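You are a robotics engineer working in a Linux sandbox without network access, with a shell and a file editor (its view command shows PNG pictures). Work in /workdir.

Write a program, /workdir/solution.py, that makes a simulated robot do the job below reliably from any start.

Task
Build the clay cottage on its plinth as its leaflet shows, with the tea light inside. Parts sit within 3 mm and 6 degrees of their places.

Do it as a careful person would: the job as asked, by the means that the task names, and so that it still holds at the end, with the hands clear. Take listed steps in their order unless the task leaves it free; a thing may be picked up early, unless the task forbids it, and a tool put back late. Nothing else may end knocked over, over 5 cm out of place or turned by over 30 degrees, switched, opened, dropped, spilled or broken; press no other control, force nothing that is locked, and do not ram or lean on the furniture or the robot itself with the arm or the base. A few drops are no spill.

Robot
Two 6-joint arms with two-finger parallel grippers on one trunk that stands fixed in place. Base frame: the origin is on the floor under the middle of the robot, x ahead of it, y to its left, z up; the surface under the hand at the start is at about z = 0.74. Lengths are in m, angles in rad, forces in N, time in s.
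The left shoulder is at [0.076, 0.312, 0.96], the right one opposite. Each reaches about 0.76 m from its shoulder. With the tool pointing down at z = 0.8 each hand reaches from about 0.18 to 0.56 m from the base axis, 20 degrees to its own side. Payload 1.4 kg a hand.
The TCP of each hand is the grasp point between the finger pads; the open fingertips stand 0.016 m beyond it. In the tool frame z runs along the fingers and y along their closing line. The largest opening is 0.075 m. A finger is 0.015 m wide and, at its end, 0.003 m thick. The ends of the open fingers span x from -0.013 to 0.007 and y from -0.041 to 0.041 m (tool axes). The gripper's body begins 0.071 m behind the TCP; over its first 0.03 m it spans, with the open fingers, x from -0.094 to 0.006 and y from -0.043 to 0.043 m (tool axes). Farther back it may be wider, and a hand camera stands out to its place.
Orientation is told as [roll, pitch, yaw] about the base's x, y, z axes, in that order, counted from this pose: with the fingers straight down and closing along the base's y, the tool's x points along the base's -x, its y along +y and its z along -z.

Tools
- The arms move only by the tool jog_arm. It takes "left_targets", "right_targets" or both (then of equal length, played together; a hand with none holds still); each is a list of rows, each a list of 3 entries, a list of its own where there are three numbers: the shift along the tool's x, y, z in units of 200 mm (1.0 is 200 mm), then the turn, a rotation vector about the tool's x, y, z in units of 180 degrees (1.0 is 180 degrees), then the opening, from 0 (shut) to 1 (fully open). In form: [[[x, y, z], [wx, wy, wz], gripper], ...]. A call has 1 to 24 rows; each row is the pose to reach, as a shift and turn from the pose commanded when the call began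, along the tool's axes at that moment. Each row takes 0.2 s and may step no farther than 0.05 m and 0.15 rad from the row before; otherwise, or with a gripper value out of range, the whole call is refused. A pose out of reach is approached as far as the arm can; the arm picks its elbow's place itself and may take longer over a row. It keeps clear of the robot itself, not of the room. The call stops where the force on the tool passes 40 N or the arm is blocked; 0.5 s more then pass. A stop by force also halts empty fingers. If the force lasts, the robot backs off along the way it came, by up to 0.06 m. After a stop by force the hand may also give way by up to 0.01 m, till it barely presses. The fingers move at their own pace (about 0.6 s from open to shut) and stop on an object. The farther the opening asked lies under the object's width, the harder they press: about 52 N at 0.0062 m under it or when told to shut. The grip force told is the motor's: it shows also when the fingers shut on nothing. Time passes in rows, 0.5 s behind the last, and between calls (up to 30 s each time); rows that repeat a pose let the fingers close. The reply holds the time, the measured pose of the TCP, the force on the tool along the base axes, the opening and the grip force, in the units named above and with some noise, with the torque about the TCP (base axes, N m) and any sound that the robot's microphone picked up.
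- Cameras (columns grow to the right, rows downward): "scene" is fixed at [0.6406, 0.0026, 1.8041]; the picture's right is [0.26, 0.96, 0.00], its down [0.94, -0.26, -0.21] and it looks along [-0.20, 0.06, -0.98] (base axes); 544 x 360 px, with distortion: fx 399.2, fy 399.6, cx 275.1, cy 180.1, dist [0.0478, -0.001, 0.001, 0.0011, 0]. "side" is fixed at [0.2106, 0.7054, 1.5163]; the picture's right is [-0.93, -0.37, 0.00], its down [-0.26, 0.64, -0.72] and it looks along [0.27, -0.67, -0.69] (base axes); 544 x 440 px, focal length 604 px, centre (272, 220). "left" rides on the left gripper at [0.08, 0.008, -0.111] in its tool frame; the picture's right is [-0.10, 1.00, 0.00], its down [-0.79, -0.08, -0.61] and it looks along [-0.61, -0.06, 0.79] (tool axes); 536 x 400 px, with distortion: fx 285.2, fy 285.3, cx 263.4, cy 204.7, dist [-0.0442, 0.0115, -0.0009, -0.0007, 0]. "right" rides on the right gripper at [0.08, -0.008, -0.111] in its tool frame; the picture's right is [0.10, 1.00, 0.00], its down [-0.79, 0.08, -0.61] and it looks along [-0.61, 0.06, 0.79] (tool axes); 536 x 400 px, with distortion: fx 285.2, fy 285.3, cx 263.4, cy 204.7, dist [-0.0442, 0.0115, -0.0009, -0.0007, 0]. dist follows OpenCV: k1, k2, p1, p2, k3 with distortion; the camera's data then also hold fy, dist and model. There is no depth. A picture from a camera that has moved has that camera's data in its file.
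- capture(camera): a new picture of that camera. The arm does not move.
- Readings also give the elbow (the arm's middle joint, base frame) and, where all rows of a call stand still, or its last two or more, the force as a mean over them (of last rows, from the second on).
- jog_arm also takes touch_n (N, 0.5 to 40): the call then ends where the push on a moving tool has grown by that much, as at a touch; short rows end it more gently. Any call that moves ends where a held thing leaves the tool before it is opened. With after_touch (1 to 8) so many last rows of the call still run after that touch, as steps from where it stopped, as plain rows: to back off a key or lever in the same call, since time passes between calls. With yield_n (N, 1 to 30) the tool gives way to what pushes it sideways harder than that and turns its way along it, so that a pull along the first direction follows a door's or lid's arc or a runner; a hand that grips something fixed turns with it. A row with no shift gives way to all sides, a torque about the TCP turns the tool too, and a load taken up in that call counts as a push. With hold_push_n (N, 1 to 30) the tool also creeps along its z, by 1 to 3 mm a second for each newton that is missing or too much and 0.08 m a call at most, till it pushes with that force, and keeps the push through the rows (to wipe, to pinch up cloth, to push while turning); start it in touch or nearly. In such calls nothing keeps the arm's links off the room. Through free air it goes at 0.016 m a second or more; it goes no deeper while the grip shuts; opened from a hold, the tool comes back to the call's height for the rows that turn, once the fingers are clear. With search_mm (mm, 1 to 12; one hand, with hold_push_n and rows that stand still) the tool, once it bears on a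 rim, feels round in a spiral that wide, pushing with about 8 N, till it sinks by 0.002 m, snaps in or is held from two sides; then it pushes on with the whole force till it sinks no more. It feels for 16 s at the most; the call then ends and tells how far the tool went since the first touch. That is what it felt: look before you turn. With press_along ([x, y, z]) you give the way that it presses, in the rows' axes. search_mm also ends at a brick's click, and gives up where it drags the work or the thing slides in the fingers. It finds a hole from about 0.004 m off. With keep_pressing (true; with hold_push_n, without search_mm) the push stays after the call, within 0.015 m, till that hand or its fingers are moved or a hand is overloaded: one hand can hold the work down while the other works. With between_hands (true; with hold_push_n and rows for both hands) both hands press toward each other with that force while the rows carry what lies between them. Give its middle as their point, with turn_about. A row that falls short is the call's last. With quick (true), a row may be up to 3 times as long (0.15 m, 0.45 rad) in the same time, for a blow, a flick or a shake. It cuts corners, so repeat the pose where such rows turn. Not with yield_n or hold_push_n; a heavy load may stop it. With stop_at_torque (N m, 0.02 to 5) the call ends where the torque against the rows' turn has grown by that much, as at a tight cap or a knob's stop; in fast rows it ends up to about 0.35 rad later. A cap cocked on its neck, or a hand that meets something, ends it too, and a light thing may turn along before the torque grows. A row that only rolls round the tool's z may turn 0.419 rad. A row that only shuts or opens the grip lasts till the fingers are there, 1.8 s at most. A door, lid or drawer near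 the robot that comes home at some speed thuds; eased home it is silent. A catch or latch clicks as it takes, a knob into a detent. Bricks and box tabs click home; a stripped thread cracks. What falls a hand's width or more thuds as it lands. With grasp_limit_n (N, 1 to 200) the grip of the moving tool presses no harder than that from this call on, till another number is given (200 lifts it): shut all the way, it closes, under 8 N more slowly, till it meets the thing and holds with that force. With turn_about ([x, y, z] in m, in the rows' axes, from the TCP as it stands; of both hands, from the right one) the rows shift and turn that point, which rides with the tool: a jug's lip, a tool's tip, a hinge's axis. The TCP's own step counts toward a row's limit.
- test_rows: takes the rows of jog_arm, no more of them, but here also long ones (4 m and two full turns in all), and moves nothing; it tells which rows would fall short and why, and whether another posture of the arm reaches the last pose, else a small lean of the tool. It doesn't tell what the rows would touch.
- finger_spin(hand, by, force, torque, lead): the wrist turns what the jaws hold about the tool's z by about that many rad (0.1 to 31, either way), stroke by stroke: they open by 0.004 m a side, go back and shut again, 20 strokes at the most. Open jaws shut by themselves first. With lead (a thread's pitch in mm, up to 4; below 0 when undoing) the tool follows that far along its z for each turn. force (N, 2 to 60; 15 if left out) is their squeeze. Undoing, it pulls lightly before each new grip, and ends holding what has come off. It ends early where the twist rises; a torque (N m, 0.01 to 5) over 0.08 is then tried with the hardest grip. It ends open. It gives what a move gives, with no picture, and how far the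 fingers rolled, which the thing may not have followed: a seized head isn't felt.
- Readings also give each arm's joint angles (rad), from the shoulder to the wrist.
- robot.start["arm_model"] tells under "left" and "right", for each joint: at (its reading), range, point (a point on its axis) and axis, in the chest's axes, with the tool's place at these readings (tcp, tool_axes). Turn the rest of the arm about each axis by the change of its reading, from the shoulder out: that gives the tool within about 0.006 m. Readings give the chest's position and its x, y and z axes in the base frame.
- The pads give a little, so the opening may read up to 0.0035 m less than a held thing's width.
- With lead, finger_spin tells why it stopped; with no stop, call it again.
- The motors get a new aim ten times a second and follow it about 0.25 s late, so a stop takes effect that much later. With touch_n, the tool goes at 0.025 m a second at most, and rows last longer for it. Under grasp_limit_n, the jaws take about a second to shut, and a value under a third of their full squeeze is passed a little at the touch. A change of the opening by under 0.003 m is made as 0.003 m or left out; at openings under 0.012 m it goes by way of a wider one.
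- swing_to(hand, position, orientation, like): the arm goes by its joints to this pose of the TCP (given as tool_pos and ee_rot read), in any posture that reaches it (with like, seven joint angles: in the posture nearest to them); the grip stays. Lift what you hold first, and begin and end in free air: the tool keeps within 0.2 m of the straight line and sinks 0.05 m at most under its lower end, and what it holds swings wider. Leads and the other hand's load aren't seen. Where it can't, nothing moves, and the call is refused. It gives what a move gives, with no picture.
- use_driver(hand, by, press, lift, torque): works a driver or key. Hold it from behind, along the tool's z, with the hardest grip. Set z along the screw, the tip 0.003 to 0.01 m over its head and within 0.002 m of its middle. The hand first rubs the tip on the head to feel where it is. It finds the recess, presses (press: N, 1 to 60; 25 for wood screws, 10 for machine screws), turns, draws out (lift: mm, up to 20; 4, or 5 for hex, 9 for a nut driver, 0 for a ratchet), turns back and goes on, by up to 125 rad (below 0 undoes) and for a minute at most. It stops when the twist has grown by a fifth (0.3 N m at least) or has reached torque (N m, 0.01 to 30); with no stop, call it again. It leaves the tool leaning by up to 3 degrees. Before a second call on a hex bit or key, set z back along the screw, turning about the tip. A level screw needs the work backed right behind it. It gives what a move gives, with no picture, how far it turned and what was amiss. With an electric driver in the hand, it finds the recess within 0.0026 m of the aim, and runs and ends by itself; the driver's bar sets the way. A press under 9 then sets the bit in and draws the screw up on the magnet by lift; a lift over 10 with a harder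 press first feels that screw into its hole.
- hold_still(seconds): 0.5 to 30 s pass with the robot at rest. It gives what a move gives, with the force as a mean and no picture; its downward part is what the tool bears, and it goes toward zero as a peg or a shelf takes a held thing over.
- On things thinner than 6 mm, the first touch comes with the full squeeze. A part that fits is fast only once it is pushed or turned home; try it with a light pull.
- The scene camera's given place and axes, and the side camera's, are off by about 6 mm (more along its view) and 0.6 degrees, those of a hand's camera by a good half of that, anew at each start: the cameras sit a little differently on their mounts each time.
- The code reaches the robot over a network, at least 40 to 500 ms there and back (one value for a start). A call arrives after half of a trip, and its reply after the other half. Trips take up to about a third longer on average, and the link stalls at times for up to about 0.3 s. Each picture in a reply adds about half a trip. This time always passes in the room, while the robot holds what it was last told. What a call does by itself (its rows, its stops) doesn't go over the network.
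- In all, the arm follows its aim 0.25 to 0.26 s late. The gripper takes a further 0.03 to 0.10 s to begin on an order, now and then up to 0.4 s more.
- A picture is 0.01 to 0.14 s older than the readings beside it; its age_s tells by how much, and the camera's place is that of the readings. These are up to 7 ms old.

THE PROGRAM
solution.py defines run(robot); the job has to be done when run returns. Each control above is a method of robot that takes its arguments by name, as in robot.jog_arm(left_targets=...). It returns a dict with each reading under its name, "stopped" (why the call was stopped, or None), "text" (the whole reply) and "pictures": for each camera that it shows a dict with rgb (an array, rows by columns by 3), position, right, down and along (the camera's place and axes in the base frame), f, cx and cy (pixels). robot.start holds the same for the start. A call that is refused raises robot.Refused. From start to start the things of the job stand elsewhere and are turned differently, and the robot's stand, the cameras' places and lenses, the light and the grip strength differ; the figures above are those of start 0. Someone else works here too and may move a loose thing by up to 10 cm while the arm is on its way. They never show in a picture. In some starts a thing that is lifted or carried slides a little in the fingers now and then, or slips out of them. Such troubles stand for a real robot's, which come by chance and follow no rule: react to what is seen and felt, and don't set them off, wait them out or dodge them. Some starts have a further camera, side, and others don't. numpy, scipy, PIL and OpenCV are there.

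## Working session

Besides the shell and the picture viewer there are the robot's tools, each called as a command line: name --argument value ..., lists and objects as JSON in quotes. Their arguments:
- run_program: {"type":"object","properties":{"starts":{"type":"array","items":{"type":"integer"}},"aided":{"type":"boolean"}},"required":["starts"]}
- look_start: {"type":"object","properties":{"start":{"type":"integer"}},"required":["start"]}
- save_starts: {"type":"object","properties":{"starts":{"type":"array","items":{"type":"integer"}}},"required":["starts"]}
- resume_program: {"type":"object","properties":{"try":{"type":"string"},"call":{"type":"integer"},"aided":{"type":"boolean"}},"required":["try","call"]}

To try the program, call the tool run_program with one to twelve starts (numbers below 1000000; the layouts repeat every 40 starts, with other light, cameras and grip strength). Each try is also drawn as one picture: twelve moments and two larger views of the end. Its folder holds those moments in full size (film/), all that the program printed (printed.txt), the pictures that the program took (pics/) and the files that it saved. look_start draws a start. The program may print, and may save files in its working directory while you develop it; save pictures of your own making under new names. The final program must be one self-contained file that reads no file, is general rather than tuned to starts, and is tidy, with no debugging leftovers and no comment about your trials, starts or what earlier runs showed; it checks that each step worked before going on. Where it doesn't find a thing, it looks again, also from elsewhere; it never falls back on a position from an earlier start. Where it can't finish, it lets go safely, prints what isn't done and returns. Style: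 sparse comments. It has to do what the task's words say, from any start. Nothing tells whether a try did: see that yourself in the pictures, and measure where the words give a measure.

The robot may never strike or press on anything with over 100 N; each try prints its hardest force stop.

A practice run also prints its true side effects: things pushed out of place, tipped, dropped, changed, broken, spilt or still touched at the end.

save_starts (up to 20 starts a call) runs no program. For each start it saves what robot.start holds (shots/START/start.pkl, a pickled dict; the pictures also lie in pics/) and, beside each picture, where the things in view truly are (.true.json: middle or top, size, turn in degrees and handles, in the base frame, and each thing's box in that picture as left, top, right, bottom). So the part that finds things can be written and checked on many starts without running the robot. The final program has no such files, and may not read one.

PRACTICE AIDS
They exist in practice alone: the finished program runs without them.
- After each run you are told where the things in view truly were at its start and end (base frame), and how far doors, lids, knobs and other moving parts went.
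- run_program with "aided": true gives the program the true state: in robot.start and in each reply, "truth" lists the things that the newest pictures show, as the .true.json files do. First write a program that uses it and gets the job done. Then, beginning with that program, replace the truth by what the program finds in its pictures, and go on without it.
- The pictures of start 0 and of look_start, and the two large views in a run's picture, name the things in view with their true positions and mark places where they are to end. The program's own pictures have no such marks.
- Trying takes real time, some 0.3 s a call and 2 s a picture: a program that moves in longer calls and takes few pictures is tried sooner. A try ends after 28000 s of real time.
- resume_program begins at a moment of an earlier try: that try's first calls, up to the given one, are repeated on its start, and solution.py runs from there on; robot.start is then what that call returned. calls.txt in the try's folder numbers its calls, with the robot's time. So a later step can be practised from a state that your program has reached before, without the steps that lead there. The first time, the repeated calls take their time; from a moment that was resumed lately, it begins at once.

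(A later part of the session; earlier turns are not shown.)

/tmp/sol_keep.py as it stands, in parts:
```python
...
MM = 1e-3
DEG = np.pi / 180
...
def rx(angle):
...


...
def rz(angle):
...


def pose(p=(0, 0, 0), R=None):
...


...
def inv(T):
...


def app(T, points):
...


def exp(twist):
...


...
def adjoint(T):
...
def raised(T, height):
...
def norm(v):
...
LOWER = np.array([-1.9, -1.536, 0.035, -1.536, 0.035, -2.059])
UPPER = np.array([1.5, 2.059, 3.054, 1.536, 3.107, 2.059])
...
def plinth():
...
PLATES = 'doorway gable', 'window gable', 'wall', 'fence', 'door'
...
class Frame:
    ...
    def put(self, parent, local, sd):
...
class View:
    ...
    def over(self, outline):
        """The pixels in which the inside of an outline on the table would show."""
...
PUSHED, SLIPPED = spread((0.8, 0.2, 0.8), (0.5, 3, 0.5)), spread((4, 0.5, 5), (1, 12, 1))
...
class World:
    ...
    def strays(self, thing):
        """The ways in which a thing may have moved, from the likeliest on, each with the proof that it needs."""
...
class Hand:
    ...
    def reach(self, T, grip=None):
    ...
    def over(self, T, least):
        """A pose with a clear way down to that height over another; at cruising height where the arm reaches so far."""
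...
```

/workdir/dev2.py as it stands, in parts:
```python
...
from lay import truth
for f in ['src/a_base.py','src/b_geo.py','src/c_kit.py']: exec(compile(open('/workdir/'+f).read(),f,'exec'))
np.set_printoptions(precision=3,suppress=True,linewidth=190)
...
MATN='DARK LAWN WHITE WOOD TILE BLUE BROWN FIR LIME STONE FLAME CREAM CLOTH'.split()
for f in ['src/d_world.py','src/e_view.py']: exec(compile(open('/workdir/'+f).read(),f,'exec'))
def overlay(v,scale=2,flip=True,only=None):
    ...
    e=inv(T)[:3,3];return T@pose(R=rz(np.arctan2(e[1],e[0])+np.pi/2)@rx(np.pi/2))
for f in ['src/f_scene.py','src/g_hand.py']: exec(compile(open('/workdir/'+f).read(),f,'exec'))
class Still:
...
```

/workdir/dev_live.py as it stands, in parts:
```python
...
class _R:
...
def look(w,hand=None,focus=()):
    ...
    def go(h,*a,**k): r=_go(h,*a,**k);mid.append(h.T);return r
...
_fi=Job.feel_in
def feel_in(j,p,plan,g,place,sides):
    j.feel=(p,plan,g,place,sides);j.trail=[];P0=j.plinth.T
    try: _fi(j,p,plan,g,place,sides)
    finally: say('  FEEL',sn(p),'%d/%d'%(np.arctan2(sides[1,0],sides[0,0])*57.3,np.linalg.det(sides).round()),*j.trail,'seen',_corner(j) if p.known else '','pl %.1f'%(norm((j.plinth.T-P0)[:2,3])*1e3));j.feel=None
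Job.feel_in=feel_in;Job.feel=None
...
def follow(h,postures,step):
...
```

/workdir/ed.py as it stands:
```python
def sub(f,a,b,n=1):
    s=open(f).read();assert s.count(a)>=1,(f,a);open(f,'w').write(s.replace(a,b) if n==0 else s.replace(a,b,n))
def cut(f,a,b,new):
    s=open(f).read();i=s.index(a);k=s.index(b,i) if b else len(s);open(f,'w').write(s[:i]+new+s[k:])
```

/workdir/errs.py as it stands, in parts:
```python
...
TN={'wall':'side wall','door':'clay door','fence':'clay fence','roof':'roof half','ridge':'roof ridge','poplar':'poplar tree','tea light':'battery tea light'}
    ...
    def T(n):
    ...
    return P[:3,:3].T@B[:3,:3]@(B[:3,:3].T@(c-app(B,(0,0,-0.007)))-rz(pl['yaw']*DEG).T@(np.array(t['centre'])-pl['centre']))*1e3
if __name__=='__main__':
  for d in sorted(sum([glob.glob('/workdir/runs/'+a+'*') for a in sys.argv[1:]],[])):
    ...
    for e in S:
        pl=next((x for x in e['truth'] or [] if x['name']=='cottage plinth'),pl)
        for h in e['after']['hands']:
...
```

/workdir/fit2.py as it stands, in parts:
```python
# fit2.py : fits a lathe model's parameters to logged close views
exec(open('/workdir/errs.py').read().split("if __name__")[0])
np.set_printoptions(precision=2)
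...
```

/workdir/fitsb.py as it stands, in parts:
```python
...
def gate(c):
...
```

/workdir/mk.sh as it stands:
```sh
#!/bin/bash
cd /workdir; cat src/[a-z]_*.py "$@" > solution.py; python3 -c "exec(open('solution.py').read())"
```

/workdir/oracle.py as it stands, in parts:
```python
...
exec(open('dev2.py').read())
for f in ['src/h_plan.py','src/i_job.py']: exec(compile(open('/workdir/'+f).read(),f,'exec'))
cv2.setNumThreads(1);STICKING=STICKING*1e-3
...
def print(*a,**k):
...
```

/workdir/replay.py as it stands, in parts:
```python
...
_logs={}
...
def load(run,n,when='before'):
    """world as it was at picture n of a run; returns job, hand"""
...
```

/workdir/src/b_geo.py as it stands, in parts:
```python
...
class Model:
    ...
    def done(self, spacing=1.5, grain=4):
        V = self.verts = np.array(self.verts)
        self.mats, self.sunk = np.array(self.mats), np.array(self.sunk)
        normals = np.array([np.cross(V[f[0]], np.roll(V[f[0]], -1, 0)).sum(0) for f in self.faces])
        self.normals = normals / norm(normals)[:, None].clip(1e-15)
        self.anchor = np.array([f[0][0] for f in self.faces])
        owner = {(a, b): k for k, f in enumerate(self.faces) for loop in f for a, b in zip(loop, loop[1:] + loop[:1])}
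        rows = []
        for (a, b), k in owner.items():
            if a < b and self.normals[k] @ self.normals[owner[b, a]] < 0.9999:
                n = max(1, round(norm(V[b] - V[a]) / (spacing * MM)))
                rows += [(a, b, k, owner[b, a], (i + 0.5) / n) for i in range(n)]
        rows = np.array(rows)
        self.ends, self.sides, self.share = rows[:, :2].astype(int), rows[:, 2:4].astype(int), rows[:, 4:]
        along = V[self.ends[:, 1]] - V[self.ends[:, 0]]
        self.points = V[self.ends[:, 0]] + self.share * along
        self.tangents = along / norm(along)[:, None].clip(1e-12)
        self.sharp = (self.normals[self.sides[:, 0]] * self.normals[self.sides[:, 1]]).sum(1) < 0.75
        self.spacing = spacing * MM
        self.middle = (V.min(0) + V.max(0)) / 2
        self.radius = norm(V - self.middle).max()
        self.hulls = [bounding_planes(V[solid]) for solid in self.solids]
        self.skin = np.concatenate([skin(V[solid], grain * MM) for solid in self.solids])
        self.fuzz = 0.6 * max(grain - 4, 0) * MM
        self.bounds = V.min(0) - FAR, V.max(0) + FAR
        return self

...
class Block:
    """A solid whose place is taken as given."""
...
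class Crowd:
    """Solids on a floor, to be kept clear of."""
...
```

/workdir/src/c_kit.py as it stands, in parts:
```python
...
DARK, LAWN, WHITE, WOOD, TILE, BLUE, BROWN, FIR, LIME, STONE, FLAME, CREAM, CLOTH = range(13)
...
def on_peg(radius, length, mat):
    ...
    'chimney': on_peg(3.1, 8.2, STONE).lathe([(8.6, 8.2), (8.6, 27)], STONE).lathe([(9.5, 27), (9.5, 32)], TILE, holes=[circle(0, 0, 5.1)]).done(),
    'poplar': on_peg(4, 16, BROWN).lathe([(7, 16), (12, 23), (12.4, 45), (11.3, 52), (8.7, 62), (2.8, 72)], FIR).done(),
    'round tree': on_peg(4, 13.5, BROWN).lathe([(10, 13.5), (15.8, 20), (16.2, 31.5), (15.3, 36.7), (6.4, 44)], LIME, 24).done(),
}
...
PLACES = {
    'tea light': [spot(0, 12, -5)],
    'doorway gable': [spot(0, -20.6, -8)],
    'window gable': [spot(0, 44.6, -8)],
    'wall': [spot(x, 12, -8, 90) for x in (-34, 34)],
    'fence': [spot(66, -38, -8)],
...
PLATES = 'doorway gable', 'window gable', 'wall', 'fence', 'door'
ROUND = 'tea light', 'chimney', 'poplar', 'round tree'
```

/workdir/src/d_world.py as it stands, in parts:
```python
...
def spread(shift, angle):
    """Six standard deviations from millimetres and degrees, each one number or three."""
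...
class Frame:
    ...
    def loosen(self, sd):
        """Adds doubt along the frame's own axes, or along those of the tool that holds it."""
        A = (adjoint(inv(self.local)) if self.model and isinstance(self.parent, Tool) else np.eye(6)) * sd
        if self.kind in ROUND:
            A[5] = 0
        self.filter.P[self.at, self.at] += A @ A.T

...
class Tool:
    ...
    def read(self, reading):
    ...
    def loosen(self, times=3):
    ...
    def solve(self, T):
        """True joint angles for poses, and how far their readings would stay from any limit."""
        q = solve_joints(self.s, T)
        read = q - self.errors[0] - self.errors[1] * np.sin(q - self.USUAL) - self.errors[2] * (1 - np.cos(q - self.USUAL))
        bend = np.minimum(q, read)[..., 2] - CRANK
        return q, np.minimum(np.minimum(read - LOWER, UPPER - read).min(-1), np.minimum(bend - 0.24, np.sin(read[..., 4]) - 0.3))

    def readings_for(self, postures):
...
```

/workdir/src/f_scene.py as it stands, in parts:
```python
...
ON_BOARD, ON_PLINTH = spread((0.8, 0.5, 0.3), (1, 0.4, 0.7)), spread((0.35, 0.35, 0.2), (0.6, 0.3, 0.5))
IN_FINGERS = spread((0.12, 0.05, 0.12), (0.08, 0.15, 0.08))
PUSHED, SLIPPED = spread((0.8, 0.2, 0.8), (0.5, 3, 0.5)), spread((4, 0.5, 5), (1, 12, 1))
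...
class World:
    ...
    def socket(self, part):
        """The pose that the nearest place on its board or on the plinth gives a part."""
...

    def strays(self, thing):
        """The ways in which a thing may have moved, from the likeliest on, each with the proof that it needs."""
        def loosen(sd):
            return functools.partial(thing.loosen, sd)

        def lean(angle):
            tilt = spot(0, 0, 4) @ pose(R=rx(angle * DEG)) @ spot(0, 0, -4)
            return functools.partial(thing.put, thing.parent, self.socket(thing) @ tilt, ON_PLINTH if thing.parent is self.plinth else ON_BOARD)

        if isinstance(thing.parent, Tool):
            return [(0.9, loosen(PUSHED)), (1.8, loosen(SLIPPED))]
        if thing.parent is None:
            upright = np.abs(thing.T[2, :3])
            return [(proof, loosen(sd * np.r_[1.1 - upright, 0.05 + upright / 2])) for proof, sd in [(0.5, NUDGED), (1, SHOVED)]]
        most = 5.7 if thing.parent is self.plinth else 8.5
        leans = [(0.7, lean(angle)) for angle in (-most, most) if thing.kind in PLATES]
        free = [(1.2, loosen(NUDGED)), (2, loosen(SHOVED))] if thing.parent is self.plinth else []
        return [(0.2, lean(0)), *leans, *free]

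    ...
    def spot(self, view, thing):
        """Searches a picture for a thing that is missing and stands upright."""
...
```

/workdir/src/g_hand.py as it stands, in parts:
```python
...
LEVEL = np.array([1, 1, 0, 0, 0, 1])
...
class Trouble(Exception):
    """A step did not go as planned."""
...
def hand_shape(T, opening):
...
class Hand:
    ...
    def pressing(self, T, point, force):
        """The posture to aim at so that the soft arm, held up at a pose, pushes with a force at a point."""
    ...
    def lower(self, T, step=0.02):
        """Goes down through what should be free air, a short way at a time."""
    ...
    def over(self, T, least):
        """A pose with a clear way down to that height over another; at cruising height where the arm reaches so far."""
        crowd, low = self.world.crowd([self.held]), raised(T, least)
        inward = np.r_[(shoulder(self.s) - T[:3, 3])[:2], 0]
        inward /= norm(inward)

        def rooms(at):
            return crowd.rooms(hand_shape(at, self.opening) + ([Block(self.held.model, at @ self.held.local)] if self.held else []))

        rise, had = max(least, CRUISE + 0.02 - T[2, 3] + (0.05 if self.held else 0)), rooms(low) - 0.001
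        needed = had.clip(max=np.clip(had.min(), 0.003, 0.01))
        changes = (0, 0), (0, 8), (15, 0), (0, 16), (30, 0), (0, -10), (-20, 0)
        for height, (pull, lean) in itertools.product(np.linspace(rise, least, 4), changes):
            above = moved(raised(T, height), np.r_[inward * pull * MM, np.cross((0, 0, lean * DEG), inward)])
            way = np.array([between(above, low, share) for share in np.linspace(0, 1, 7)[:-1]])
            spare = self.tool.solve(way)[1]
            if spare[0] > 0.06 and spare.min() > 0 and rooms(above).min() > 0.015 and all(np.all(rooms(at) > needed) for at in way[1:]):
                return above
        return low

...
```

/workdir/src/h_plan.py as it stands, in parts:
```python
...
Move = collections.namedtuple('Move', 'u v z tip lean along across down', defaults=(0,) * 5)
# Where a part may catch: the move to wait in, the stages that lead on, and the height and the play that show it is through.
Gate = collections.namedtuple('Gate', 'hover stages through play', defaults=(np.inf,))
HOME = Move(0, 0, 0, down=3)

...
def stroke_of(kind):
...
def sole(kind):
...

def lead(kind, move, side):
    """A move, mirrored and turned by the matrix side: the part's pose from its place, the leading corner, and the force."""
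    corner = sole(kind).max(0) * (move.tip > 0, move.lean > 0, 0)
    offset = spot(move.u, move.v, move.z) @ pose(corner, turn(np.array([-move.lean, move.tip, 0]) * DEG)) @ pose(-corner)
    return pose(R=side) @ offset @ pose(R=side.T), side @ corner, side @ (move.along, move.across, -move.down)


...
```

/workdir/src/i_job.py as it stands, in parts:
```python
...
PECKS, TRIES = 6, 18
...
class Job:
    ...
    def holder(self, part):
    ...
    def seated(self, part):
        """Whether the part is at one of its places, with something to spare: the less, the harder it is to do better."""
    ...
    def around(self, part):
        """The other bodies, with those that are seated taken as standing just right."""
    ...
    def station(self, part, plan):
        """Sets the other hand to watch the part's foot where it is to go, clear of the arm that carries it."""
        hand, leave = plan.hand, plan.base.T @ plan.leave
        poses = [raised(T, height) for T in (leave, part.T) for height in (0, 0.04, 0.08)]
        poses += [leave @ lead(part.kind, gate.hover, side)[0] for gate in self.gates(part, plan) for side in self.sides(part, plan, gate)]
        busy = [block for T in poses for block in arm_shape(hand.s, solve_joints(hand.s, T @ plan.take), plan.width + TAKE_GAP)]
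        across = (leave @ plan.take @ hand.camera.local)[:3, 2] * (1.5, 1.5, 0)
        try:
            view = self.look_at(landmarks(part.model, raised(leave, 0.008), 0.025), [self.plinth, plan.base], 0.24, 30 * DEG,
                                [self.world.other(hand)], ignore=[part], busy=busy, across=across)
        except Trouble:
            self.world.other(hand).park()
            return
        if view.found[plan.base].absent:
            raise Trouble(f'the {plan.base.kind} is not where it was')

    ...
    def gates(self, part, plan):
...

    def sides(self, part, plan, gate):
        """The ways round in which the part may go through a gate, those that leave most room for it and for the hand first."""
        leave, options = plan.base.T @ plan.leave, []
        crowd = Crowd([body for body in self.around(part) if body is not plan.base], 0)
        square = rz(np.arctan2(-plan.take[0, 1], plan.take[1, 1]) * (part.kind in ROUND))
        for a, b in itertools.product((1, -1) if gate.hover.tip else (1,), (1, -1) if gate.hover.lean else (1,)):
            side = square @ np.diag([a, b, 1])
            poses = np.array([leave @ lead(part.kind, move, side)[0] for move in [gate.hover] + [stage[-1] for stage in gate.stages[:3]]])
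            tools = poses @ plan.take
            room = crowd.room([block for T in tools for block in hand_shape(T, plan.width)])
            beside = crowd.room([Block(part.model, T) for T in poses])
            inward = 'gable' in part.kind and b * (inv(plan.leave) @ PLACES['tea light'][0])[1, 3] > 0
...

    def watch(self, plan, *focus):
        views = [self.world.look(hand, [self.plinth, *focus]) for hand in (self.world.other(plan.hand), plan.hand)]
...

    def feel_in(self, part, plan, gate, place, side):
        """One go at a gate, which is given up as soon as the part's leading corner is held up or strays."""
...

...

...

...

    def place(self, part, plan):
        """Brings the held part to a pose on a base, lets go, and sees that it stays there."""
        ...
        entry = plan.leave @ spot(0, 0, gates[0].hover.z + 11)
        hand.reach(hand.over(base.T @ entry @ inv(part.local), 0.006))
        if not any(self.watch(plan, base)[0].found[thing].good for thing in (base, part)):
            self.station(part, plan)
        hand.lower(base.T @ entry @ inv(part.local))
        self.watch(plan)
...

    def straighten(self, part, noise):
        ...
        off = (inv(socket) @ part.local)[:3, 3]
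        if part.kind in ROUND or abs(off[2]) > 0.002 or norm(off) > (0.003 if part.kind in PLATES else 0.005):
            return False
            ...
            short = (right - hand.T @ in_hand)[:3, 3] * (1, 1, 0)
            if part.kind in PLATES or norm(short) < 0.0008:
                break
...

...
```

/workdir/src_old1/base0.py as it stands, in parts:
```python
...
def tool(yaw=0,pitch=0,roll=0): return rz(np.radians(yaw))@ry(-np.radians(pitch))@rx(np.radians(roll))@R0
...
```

```bash
cd /workdir && cat > t.py <<'E'
from ed import *
# models
sub('src/c_kit.py',"[(10, 13.5), (15.8, 20), (16.2, 31.5), (15.3, 36.7), (6.4, 44)]","[(7.5, 13.7), (15.3, 19.6), (16.4, 27), (15.4, 35.9), (6.9, 44)]")
sub('src/c_kit.py',"on_peg(4, 13.5, BROWN)","on_peg(4, 13.7, BROWN)")
sub('src/c_kit.py',"[(7, 16), (12, 23), (12.4, 45), (11.3, 52), (8.7, 62), (2.8, 72)]","[(6.9, 16), (11.9, 23), (12.4, 46), (8.9, 62), (3, 72)]")
sub('src/c_kit.py',"ROUND = 'tea light', 'chimney', 'poplar', 'round tree'","TREES = 'poplar', 'round tree'\nROUND = 'tea light', 'chimney', *TREES")
sub('src/b_geo.py',".sum(1) < 0.75",".sum(1) < 0.71")
# a crown can roll between the pads
sub('src/d_world.py','''        """Adds doubt along the frame's own axes, or along those of the tool that holds it."""
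        A = (adjoint(inv(self.local)) if self.model and isinstance(self.parent, Tool) else np.eye(6)) * sd
''','''        """Adds doubt along the frame's own axes, or along those of the tool that holds it. A held crown can roll any way."""
        A = np.diag(sd)
        if self.model and isinstance(self.parent, Tool):
            A = adjoint(inv(self.local)) * (np.r_[sd[:3], [sd[3:].max()] * 3] if self.kind in TREES else sd)
''')
sub('src/d_world.py','''        return q, np.minimum(np.minimum(read - LOWER, UPPER - read).min(-1), np.minimum(bend - 0.24, np.sin(read[..., 4]) - 0.3))
''','''        stretch = np.minimum(bend - 0.24, UPPER[3] - read[..., 3] + 0.5 * (bend - 0.6))
        return q, np.min([np.minimum(read - LOWER, UPPER - read).min(-1), stretch, np.sin(read[..., 4]) - 0.3], 0)
''')
sub('src/d_world.py','and how far their readings would stay from any limit."""','and how far their readings would stay from any limit and from full stretch."""')
sub('src/g_hand.py','''        needed = had.clip(max=np.clip(had.min(), 0.003, 0.01))
''','''        needed, least_spare = had.clip(max=np.clip(had.min(), 0.003, 0.01)), min(self.tool.solve(low)[1] - 0.01, 0)
''')
sub('src/g_hand.py',"spare.min() > 0 and","spare.min() > least_spare and")
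# gates
sub('src/h_plan.py','''# Where a part may catch: the move to wait in, the stages that lead on, and the height and the play that show it is through.
Gate = collections.namedtuple('Gate', 'hover stages through play', defaults=(np.inf,))
''','''# Where a part may catch: the move to wait in, the stages that lead on, the height and the play that show it is through,
# and a matrix that mirrors and turns the moves.
Gate = collections.namedtuple('Gate', 'hover stages through play side', defaults=(np.inf, np.eye(3)))
''')
sub('src/h_plan.py','''def lead(kind, move, side):
    """A move, mirrored and turned by the matrix side: the part's pose from its place, the leading corner, and the force."""
''','''def eased(gate, share):
    """The gate with only a share of its tilts and sweeps."""
    (hover,), *stages = [[Move(*np.multiply(move, share))._replace(z=move.z, down=move.down) for move in stage] for stage in [[gate.hover], *gate.stages]]
    return gate._replace(hover=hover, stages=stages)


def lead(kind, move, side):
    """What a move means: the part's pose from its place, the leading corner, and the force."""
''')
J='src/i_job.py'
sub(J,"lead(part.kind, gate.hover, side)[0] for gate in self.gates(part, plan) for side in self.sides(part, plan, gate)]","lead(part.kind, way.hover, way.side)[0] for gate in self.gates(part, plan) for way in self.ways(part, plan, gate)]")
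cut(J,"    def sides(self, part, plan, gate):","    def watch(",'''    def ways(self, part, plan, gate):
        """The forms of a gate that the arm can reach, those that leave most room for the part and for the hand first."""
        leave, take, options = plan.base.T @ plan.leave, inv(part.local) if self.holder(part) else plan.take, []
        crowd = Crowd([body for body in self.around(part) if body is not plan.base], 0)
        square = rz(np.arctan2(-take[0, 1], take[1, 1]) * (part.kind in ROUND))
        for share, a, b in itertools.product((1, 0.5, 0), (1, -1) if gate.hover.tip else (1,), (1, -1) if gate.hover.lean else (1,)):
            way = eased(gate, share)._replace(side=square @ np.diag([a, b, 1]))
            poses = np.array([leave @ lead(part.kind, move, way.side)[0] for move in [way.hover] + [stage[-1] for stage in way.stages[:3]]])
            spare = plan.hand.tool.solve(poses @ take)[1].min()
            if spare > 0.02:
                room = crowd.room([block for T in poses @ take for block in hand_shape(T, plan.width)])
                beside = crowd.room([Block(part.model, T) for T in poses])
                inward = 'gable' in part.kind and b * (inv(plan.leave) @ PLACES['tea light'][0])[1, 3] > 0
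                cramped = np.exp(-room / 0.002) + 2 * np.exp(-spare / 0.06)
                options.append((cramped - 100 * min(beside, 0.003) + 0.5 * inward + 3 * (1 - share), way))
        options.sort(key=cheapness)
        return [way for cost, way in options[:2] if cost < options[0][0] + 0.3]

''')
cut(J,"    def feel_in(","    def place(self",'''    def feel_in(self, part, plan, gate, place):
        """One go at a gate, which is given up as soon as the part's leading corner is held up or strays."""
        hand = plan.hand

        def posture(move):
            offset, corner, force = lead(part.kind, move, gate.side)
            goal = plan.base.T @ place
            return hand.pressing(goal @ offset @ inv(part.local), app(goal @ offset, corner), goal[:3, :3] @ force)

        def miss(move):
            offset, corner, _ = lead(part.kind, move, gate.side)
            return app(inv(plan.base.T @ place) @ part.T, corner) - app(offset, corner)

        hand.lower(plan.base.T @ place @ lead(part.kind, gate.hover, gate.side)[0] @ inv(part.local), 0.008)
        self.watch(plan)
        if norm(miss(gate.hover)[:2]) > 0.007:
            return
        for stage in [[gate.hover] + gate.stages[0]] + gate.stages[1:]:
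            hand.follow([posture(move) for move in stage], 0.004)
            gap = miss(stage[-1])
            if gap[2] > 0.003 or norm(gap[:2]) > 0.006 and gap[2] > (gate.through + 1 - stage[-1].z) * MM:
                break
        hand.go(hand.T, step=0.008)
        part.loosen(PUSHED / 2)
        hand.tool.loosen(0.7)
        self.watch(plan)

    def insert(self, part, plan, gate):
        """Leads the held part through a gate, trying anew wherever it catches."""
        hand, aside = plan.hand, np.eye(4)
        for peck in range(PECKS):
            if not (ways := self.ways(part, plan, gate)):
                break
            self.feel_in(part, plan, ways[peck % len(ways)], plan.leave @ aside)
            offset = inv(plan.base.T @ plan.leave) @ part.T
            heights = app(offset, sole(part.kind))[:, 2]
            if heights.max() > gate.through * MM or norm(offset[:2, 3]) > 0.012:
                aside = exp(self.world.rng.normal(0, spread(0.6, 0.4) * LEVEL) * (peck > 0))
            elif abs(offset[1, 3]) > gate.play * MM:
                aside = aside @ pose((0, -0.7 * offset[1, 3], 0))
            else:
                return
            hand.go(raised(hand.T, max((gate.hover.z + 2) * MM - heights.min(), 0)), step=0.008)
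        if ways:
            hand.go(plan.base.T @ plan.leave @ pose((0, 0, stroke_of(part.kind))) @ inv(part.local), step=0.008)
        raise Trouble(f'the {part.kind} does not go into its place')

''')
D='dev_live.py'
sub(D,'''def feel_in(j,p,plan,g,place,sides):
    j.feel''','''def feel_in(j,p,plan,g,place):
    sides=g.side;j.feel''')
sub(D,"try: _fi(j,p,plan,g,place,sides)","try: _fi(j,p,plan,g,place)")
sub(D,"'%d/%d'%(np.arctan2(sides[1,0],sides[0,0])*57.3,np.linalg.det(sides).round())","'%d/%d/%g'%(np.arctan2(sides[1,0],sides[0,0])*57.3,np.linalg.det(sides).round(),g.hover.tip+g.hover.lean)")
E
python3 t.py; grep -n "ON_PLINTH\|ON_BOARD" src/*.py
```

```text
src/f_scene.py:6:ON_BOARD, ON_PLINTH = spread((0.8, 0.5, 0.3), (1, 0.4, 0.7)), spread((0.35, 0.35, 0.2), (0.6, 0.3, 0.5))
src/f_scene.py:26:                self[name].put(self[board], local, ON_BOARD)
src/f_scene.py:70:            return functools.partial(thing.put, thing.parent, self.socket(thing) @ tilt, ON_PLINTH if thing.parent is self.plinth else ON_BOARD)
src/i_job.py:463:            part.put(part.parent, self.world.socket(part), ON_PLINTH)
src/i_job.py:490:        part.put(self.plinth, socket, ON_PLINTH if part.kind in PLATES else spread(1, 0.7))
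```

```bash
cd /workdir && cat > t.py <<'E'
from ed import *
F='src/f_scene.py';J='src/i_job.py'
sub(F,'''    def strays(self, thing):''','''    def seat(self, part, tilt=np.eye(4)):
        """Takes a part to stand in its nearest place, within the play that it has there."""
        play = ON_BOARD if part.parent is not self.plinth else PLANTED if part.kind in TREES else ON_PLINTH
        part.put(part.parent, self.socket(part) @ tilt, play)

    def strays(self, thing):''')
sub(F,'''            tilt = spot(0, 0, 4) @ pose(R=rx(angle * DEG)) @ spot(0, 0, -4)
            return functools.partial(thing.put, thing.parent, self.socket(thing) @ tilt, ON_PLINTH if thing.parent is self.plinth else ON_BOARD)
''','''            return functools.partial(self.seat, thing, spot(0, 0, 4) @ pose(R=rx(angle * DEG)) @ spot(0, 0, -4))
''')
sub(F,"IN_FINGERS = spread((0.12","PLANTED, IN_FINGERS = spread(0.25, 3), spread((0.12")
sub(J,'''            part.put(part.parent, self.world.socket(part), ON_PLINTH)
''','''            self.world.seat(part)
''')
sub(J,'''        part.put(self.plinth, socket, ON_PLINTH if part.kind in PLATES else spread(1, 0.7))
''','''        self.world.seat(part)
        part.loosen(spread(1, 0.5) * (part.kind in ('roof', 'ridge')))
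''')
sub(J,"if part.kind in ROUND or abs(off[2])","if part.kind in ('tea light', 'chimney') or abs(off[2])")
sub(J,"            if part.kind in PLATES or norm(short) < 0.0008:","            if part.kind not in ('roof', 'ridge') or norm(short) < 0.0008:")
sub(J,"            if heights.max() > gate.through * MM or norm(offset[:2, 3]) > 0.012:\n","""            if norm(offset[:2, 3]) > 0.013:
                raise Trouble(f'the {part.kind} has missed its place')
            if heights.max() > gate.through * MM:
""")
sub(J,'''        hand.reach(hand.over(base.T @ entry @ inv(part.local), 0.006))
        if not any(self.watch(plan, base)[0].found[thing].good for thing in (base, part)):
            self.station(part, plan)
''','''        expected = base.T @ entry
        hand.reach(hand.over(expected @ inv(part.local), 0.006))
        watched = self.watch(plan, base)[0].found
        if not (watched[base].good or watched[part].good):
            self.station(part, plan)
        if norm((base.T @ entry - expected)[:2, 3]) > 0.01:
            hand.reach(hand.over(base.T @ entry @ inv(part.local), 0.006))
''')
E
python3 t.py; ./mk.sh dev_live.py; cat > chain.py <<'E'
# chain.py RUN part from to [seat_at] : replays looks, carrying one part's state along; compares with the truth
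exec(open('/workdir/errs.py').read().split("if __name__")[0])
def chain(run,name,a,b,say=True):
    loc=None;pl=None;load(run,a);out=[]
    for e in _logs[run]:
        pl=next((x for x in e['truth'] or [] if x['name']=='cottage plinth'),pl)
        if not a<=e['n']<=b: continue
        j,h,_=load(run,e['n'],'before');w=j.world;p=w[name];pn=getattr(p.parent,'name','tool')
        if loc is not None and loc[0]==pn:
            p.put(p.parent,loc[1],np.zeros(6));w.filter.P[p.at,p.at]=loc[2]
        elif pn=='tool': p.put(p.parent,p.local,spread((1, 0.3, 1), (0.6, 1.5, 0.6)))
        elif pn=='plinth': w.seat(p)
        v=w.look(h,[w[x] for x in e['focus'] if x]);loc=pn,p.local,w.filter.P[p.at,p.at].copy()
        t=[x for x in e['truth'] if x['name']==TN.get(name,name)];m=v.found[p]
        if t and m.edges:
            V=p.model.verts;c=app(p.T,(V.min(0)+V.max(0))/2);R=w.plinth.T[:3,:3]
            d=(R.T@(c-app(w.plinth.T,(0,0,-0.007)))-rz(pl['yaw']*DEG).T@(np.array(t[0]['centre'])-pl['centre']))*1e3
            tilt=np.arccos(R[:,2]@p.T[:3,2])/DEG;out.append((pn,d,tilt,t[0]['tilt']))
            if say: print(e['n'],e['side'][0],pn,'%d/%.2f'%(m.edges,m.fit),'err',d,'tilt %.1f true %d'%(tilt,t[0]['tilt']),j.seated(p) if pn=='plinth' else '')
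    return out
if __name__=='__main__': chain(sys.argv[1],sys.argv[2],int(sys.argv[3]),int(sys.argv[4]))
E
python3 chain.py 025_start30 "round tree" 276 293;python3 chain.py 025_start24 "round tree" 250 290
```

```text
276 l tool 67/0.90 err [-2.1 -2.9  1.7] tilt 5.5 true 6 
278 l tool 69/0.82 err [-1.4  0.1  0.3] tilt 7.1 true 7 
280 l tool 70/0.87 err [-1.8  0.1  0.1] tilt 7.3 true 7 
281 r tool 62/0.98 err [-1.5  0.1  0.5] tilt 7.2 true 7 
283 l tool 69/0.94 err [-1.8  0.4 -0.4] tilt 7.3 true 7 
285 l tool 69/0.85 err [-1.2  0.1  0.4] tilt 15.3 true 15 
287 l tool 54/0.83 err [-1.4  0.1  0.1] tilt 7.2 true 7 
289 l plinth 89/0.94 err [-0.7 -0.1  0.1] tilt 6.1 true 7 False
290 r plinth 62/0.75 err [-0.6 -0.1  0.3] tilt 6.4 true 7 False
291 l plinth 94/0.83 err [-0.6 -0.1  0.3] tilt 6.5 true 7 False
292 l plinth 94/0.76 err [-0.9  0.2 -0. ] tilt 5.4 true 7 False
250 r tool 65/0.97 err [-1.2 -1.5 -0.1] tilt 1.4 true 2 
252 r tool 66/0.91 err [-0.9 -0.6 -0.1] tilt 3.1 true 3 
254 r tool 66/0.90 err [-0.8 -0.6 -0. ] tilt 3.2 true 3 
255 l tool 43/0.94 err [-1.  -0.7  0.8] tilt 2.9 true 3 
256 l tool 43/0.88 err [-0.9  0.1  0.5] tilt 4.6 true 5 
257 r tool 66/0.76 err [-0.6  0.   0.3] tilt 4.8 true 5 
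258 l tool 24/0.73 err [-1.9 -0.8 -0.2] tilt 14.7 true 15 
259 r tool 66/0.60 err [-1.2 -0.4  0. ] tilt 14.9 true 15 
261 r tool 52/0.35 err [-1.1 -0.5 -0.3] tilt 5.5 true 6 
262 l plinth 67/1.00 err [-1.1 -1.3 -0. ] tilt 4.0 true 6 True
263 r plinth 95/0.83 err [-0.8 -0.7  0.2] tilt 4.8 true 6 False
285 r plinth 70/0.95 err [-0.9 -0.7  0.2] tilt 5.1 true 6 False
286 r plinth 94/0.82 err [-0.9 -0.6  0.3] tilt 5.1 true 6 False
```

```bash
cd /workdir && ls && wc -l src/*.py solution.py
```

```text
bundle.py
calib0.py
chain.py
chk.py
cmp.py
dev0.py
dev1.py
dev2.py
dev_live.py
ed.py
errs.py
exp
exp_arms.py
exp_ctl.py
exp_ins.py
exp_j4.py
exp_tree.py
faces.py
fit2.py
fitgrip.py
fitkin.py
fitpart.py
fitpl.py
fitsb.py
ins.py
kitpar.py
lay.py
lg.py
mk.sh
mont.py
old
oracle.py
pics
plfit.pkl
pv.py
replay.py
runs
rv.py
sbfit.pkl
shots
solution.py
src
src_old1
src_old2
src_old3
src_old4
src_old5
src_old6
src_old7
start0
step.py
summ.py
t.py
t2.py
tr.py
trees.py
v
   171 src/a_base.py
   263 src/b_geo.py
   134 src/c_kit.py
   164 src/d_world.py
   399 src/e_view.py
   157 src/f_scene.py
   253 src/g_hand.py
   185 src/h_plan.py
   612 src/i_job.py
  2456 solution.py
  4794 total
```

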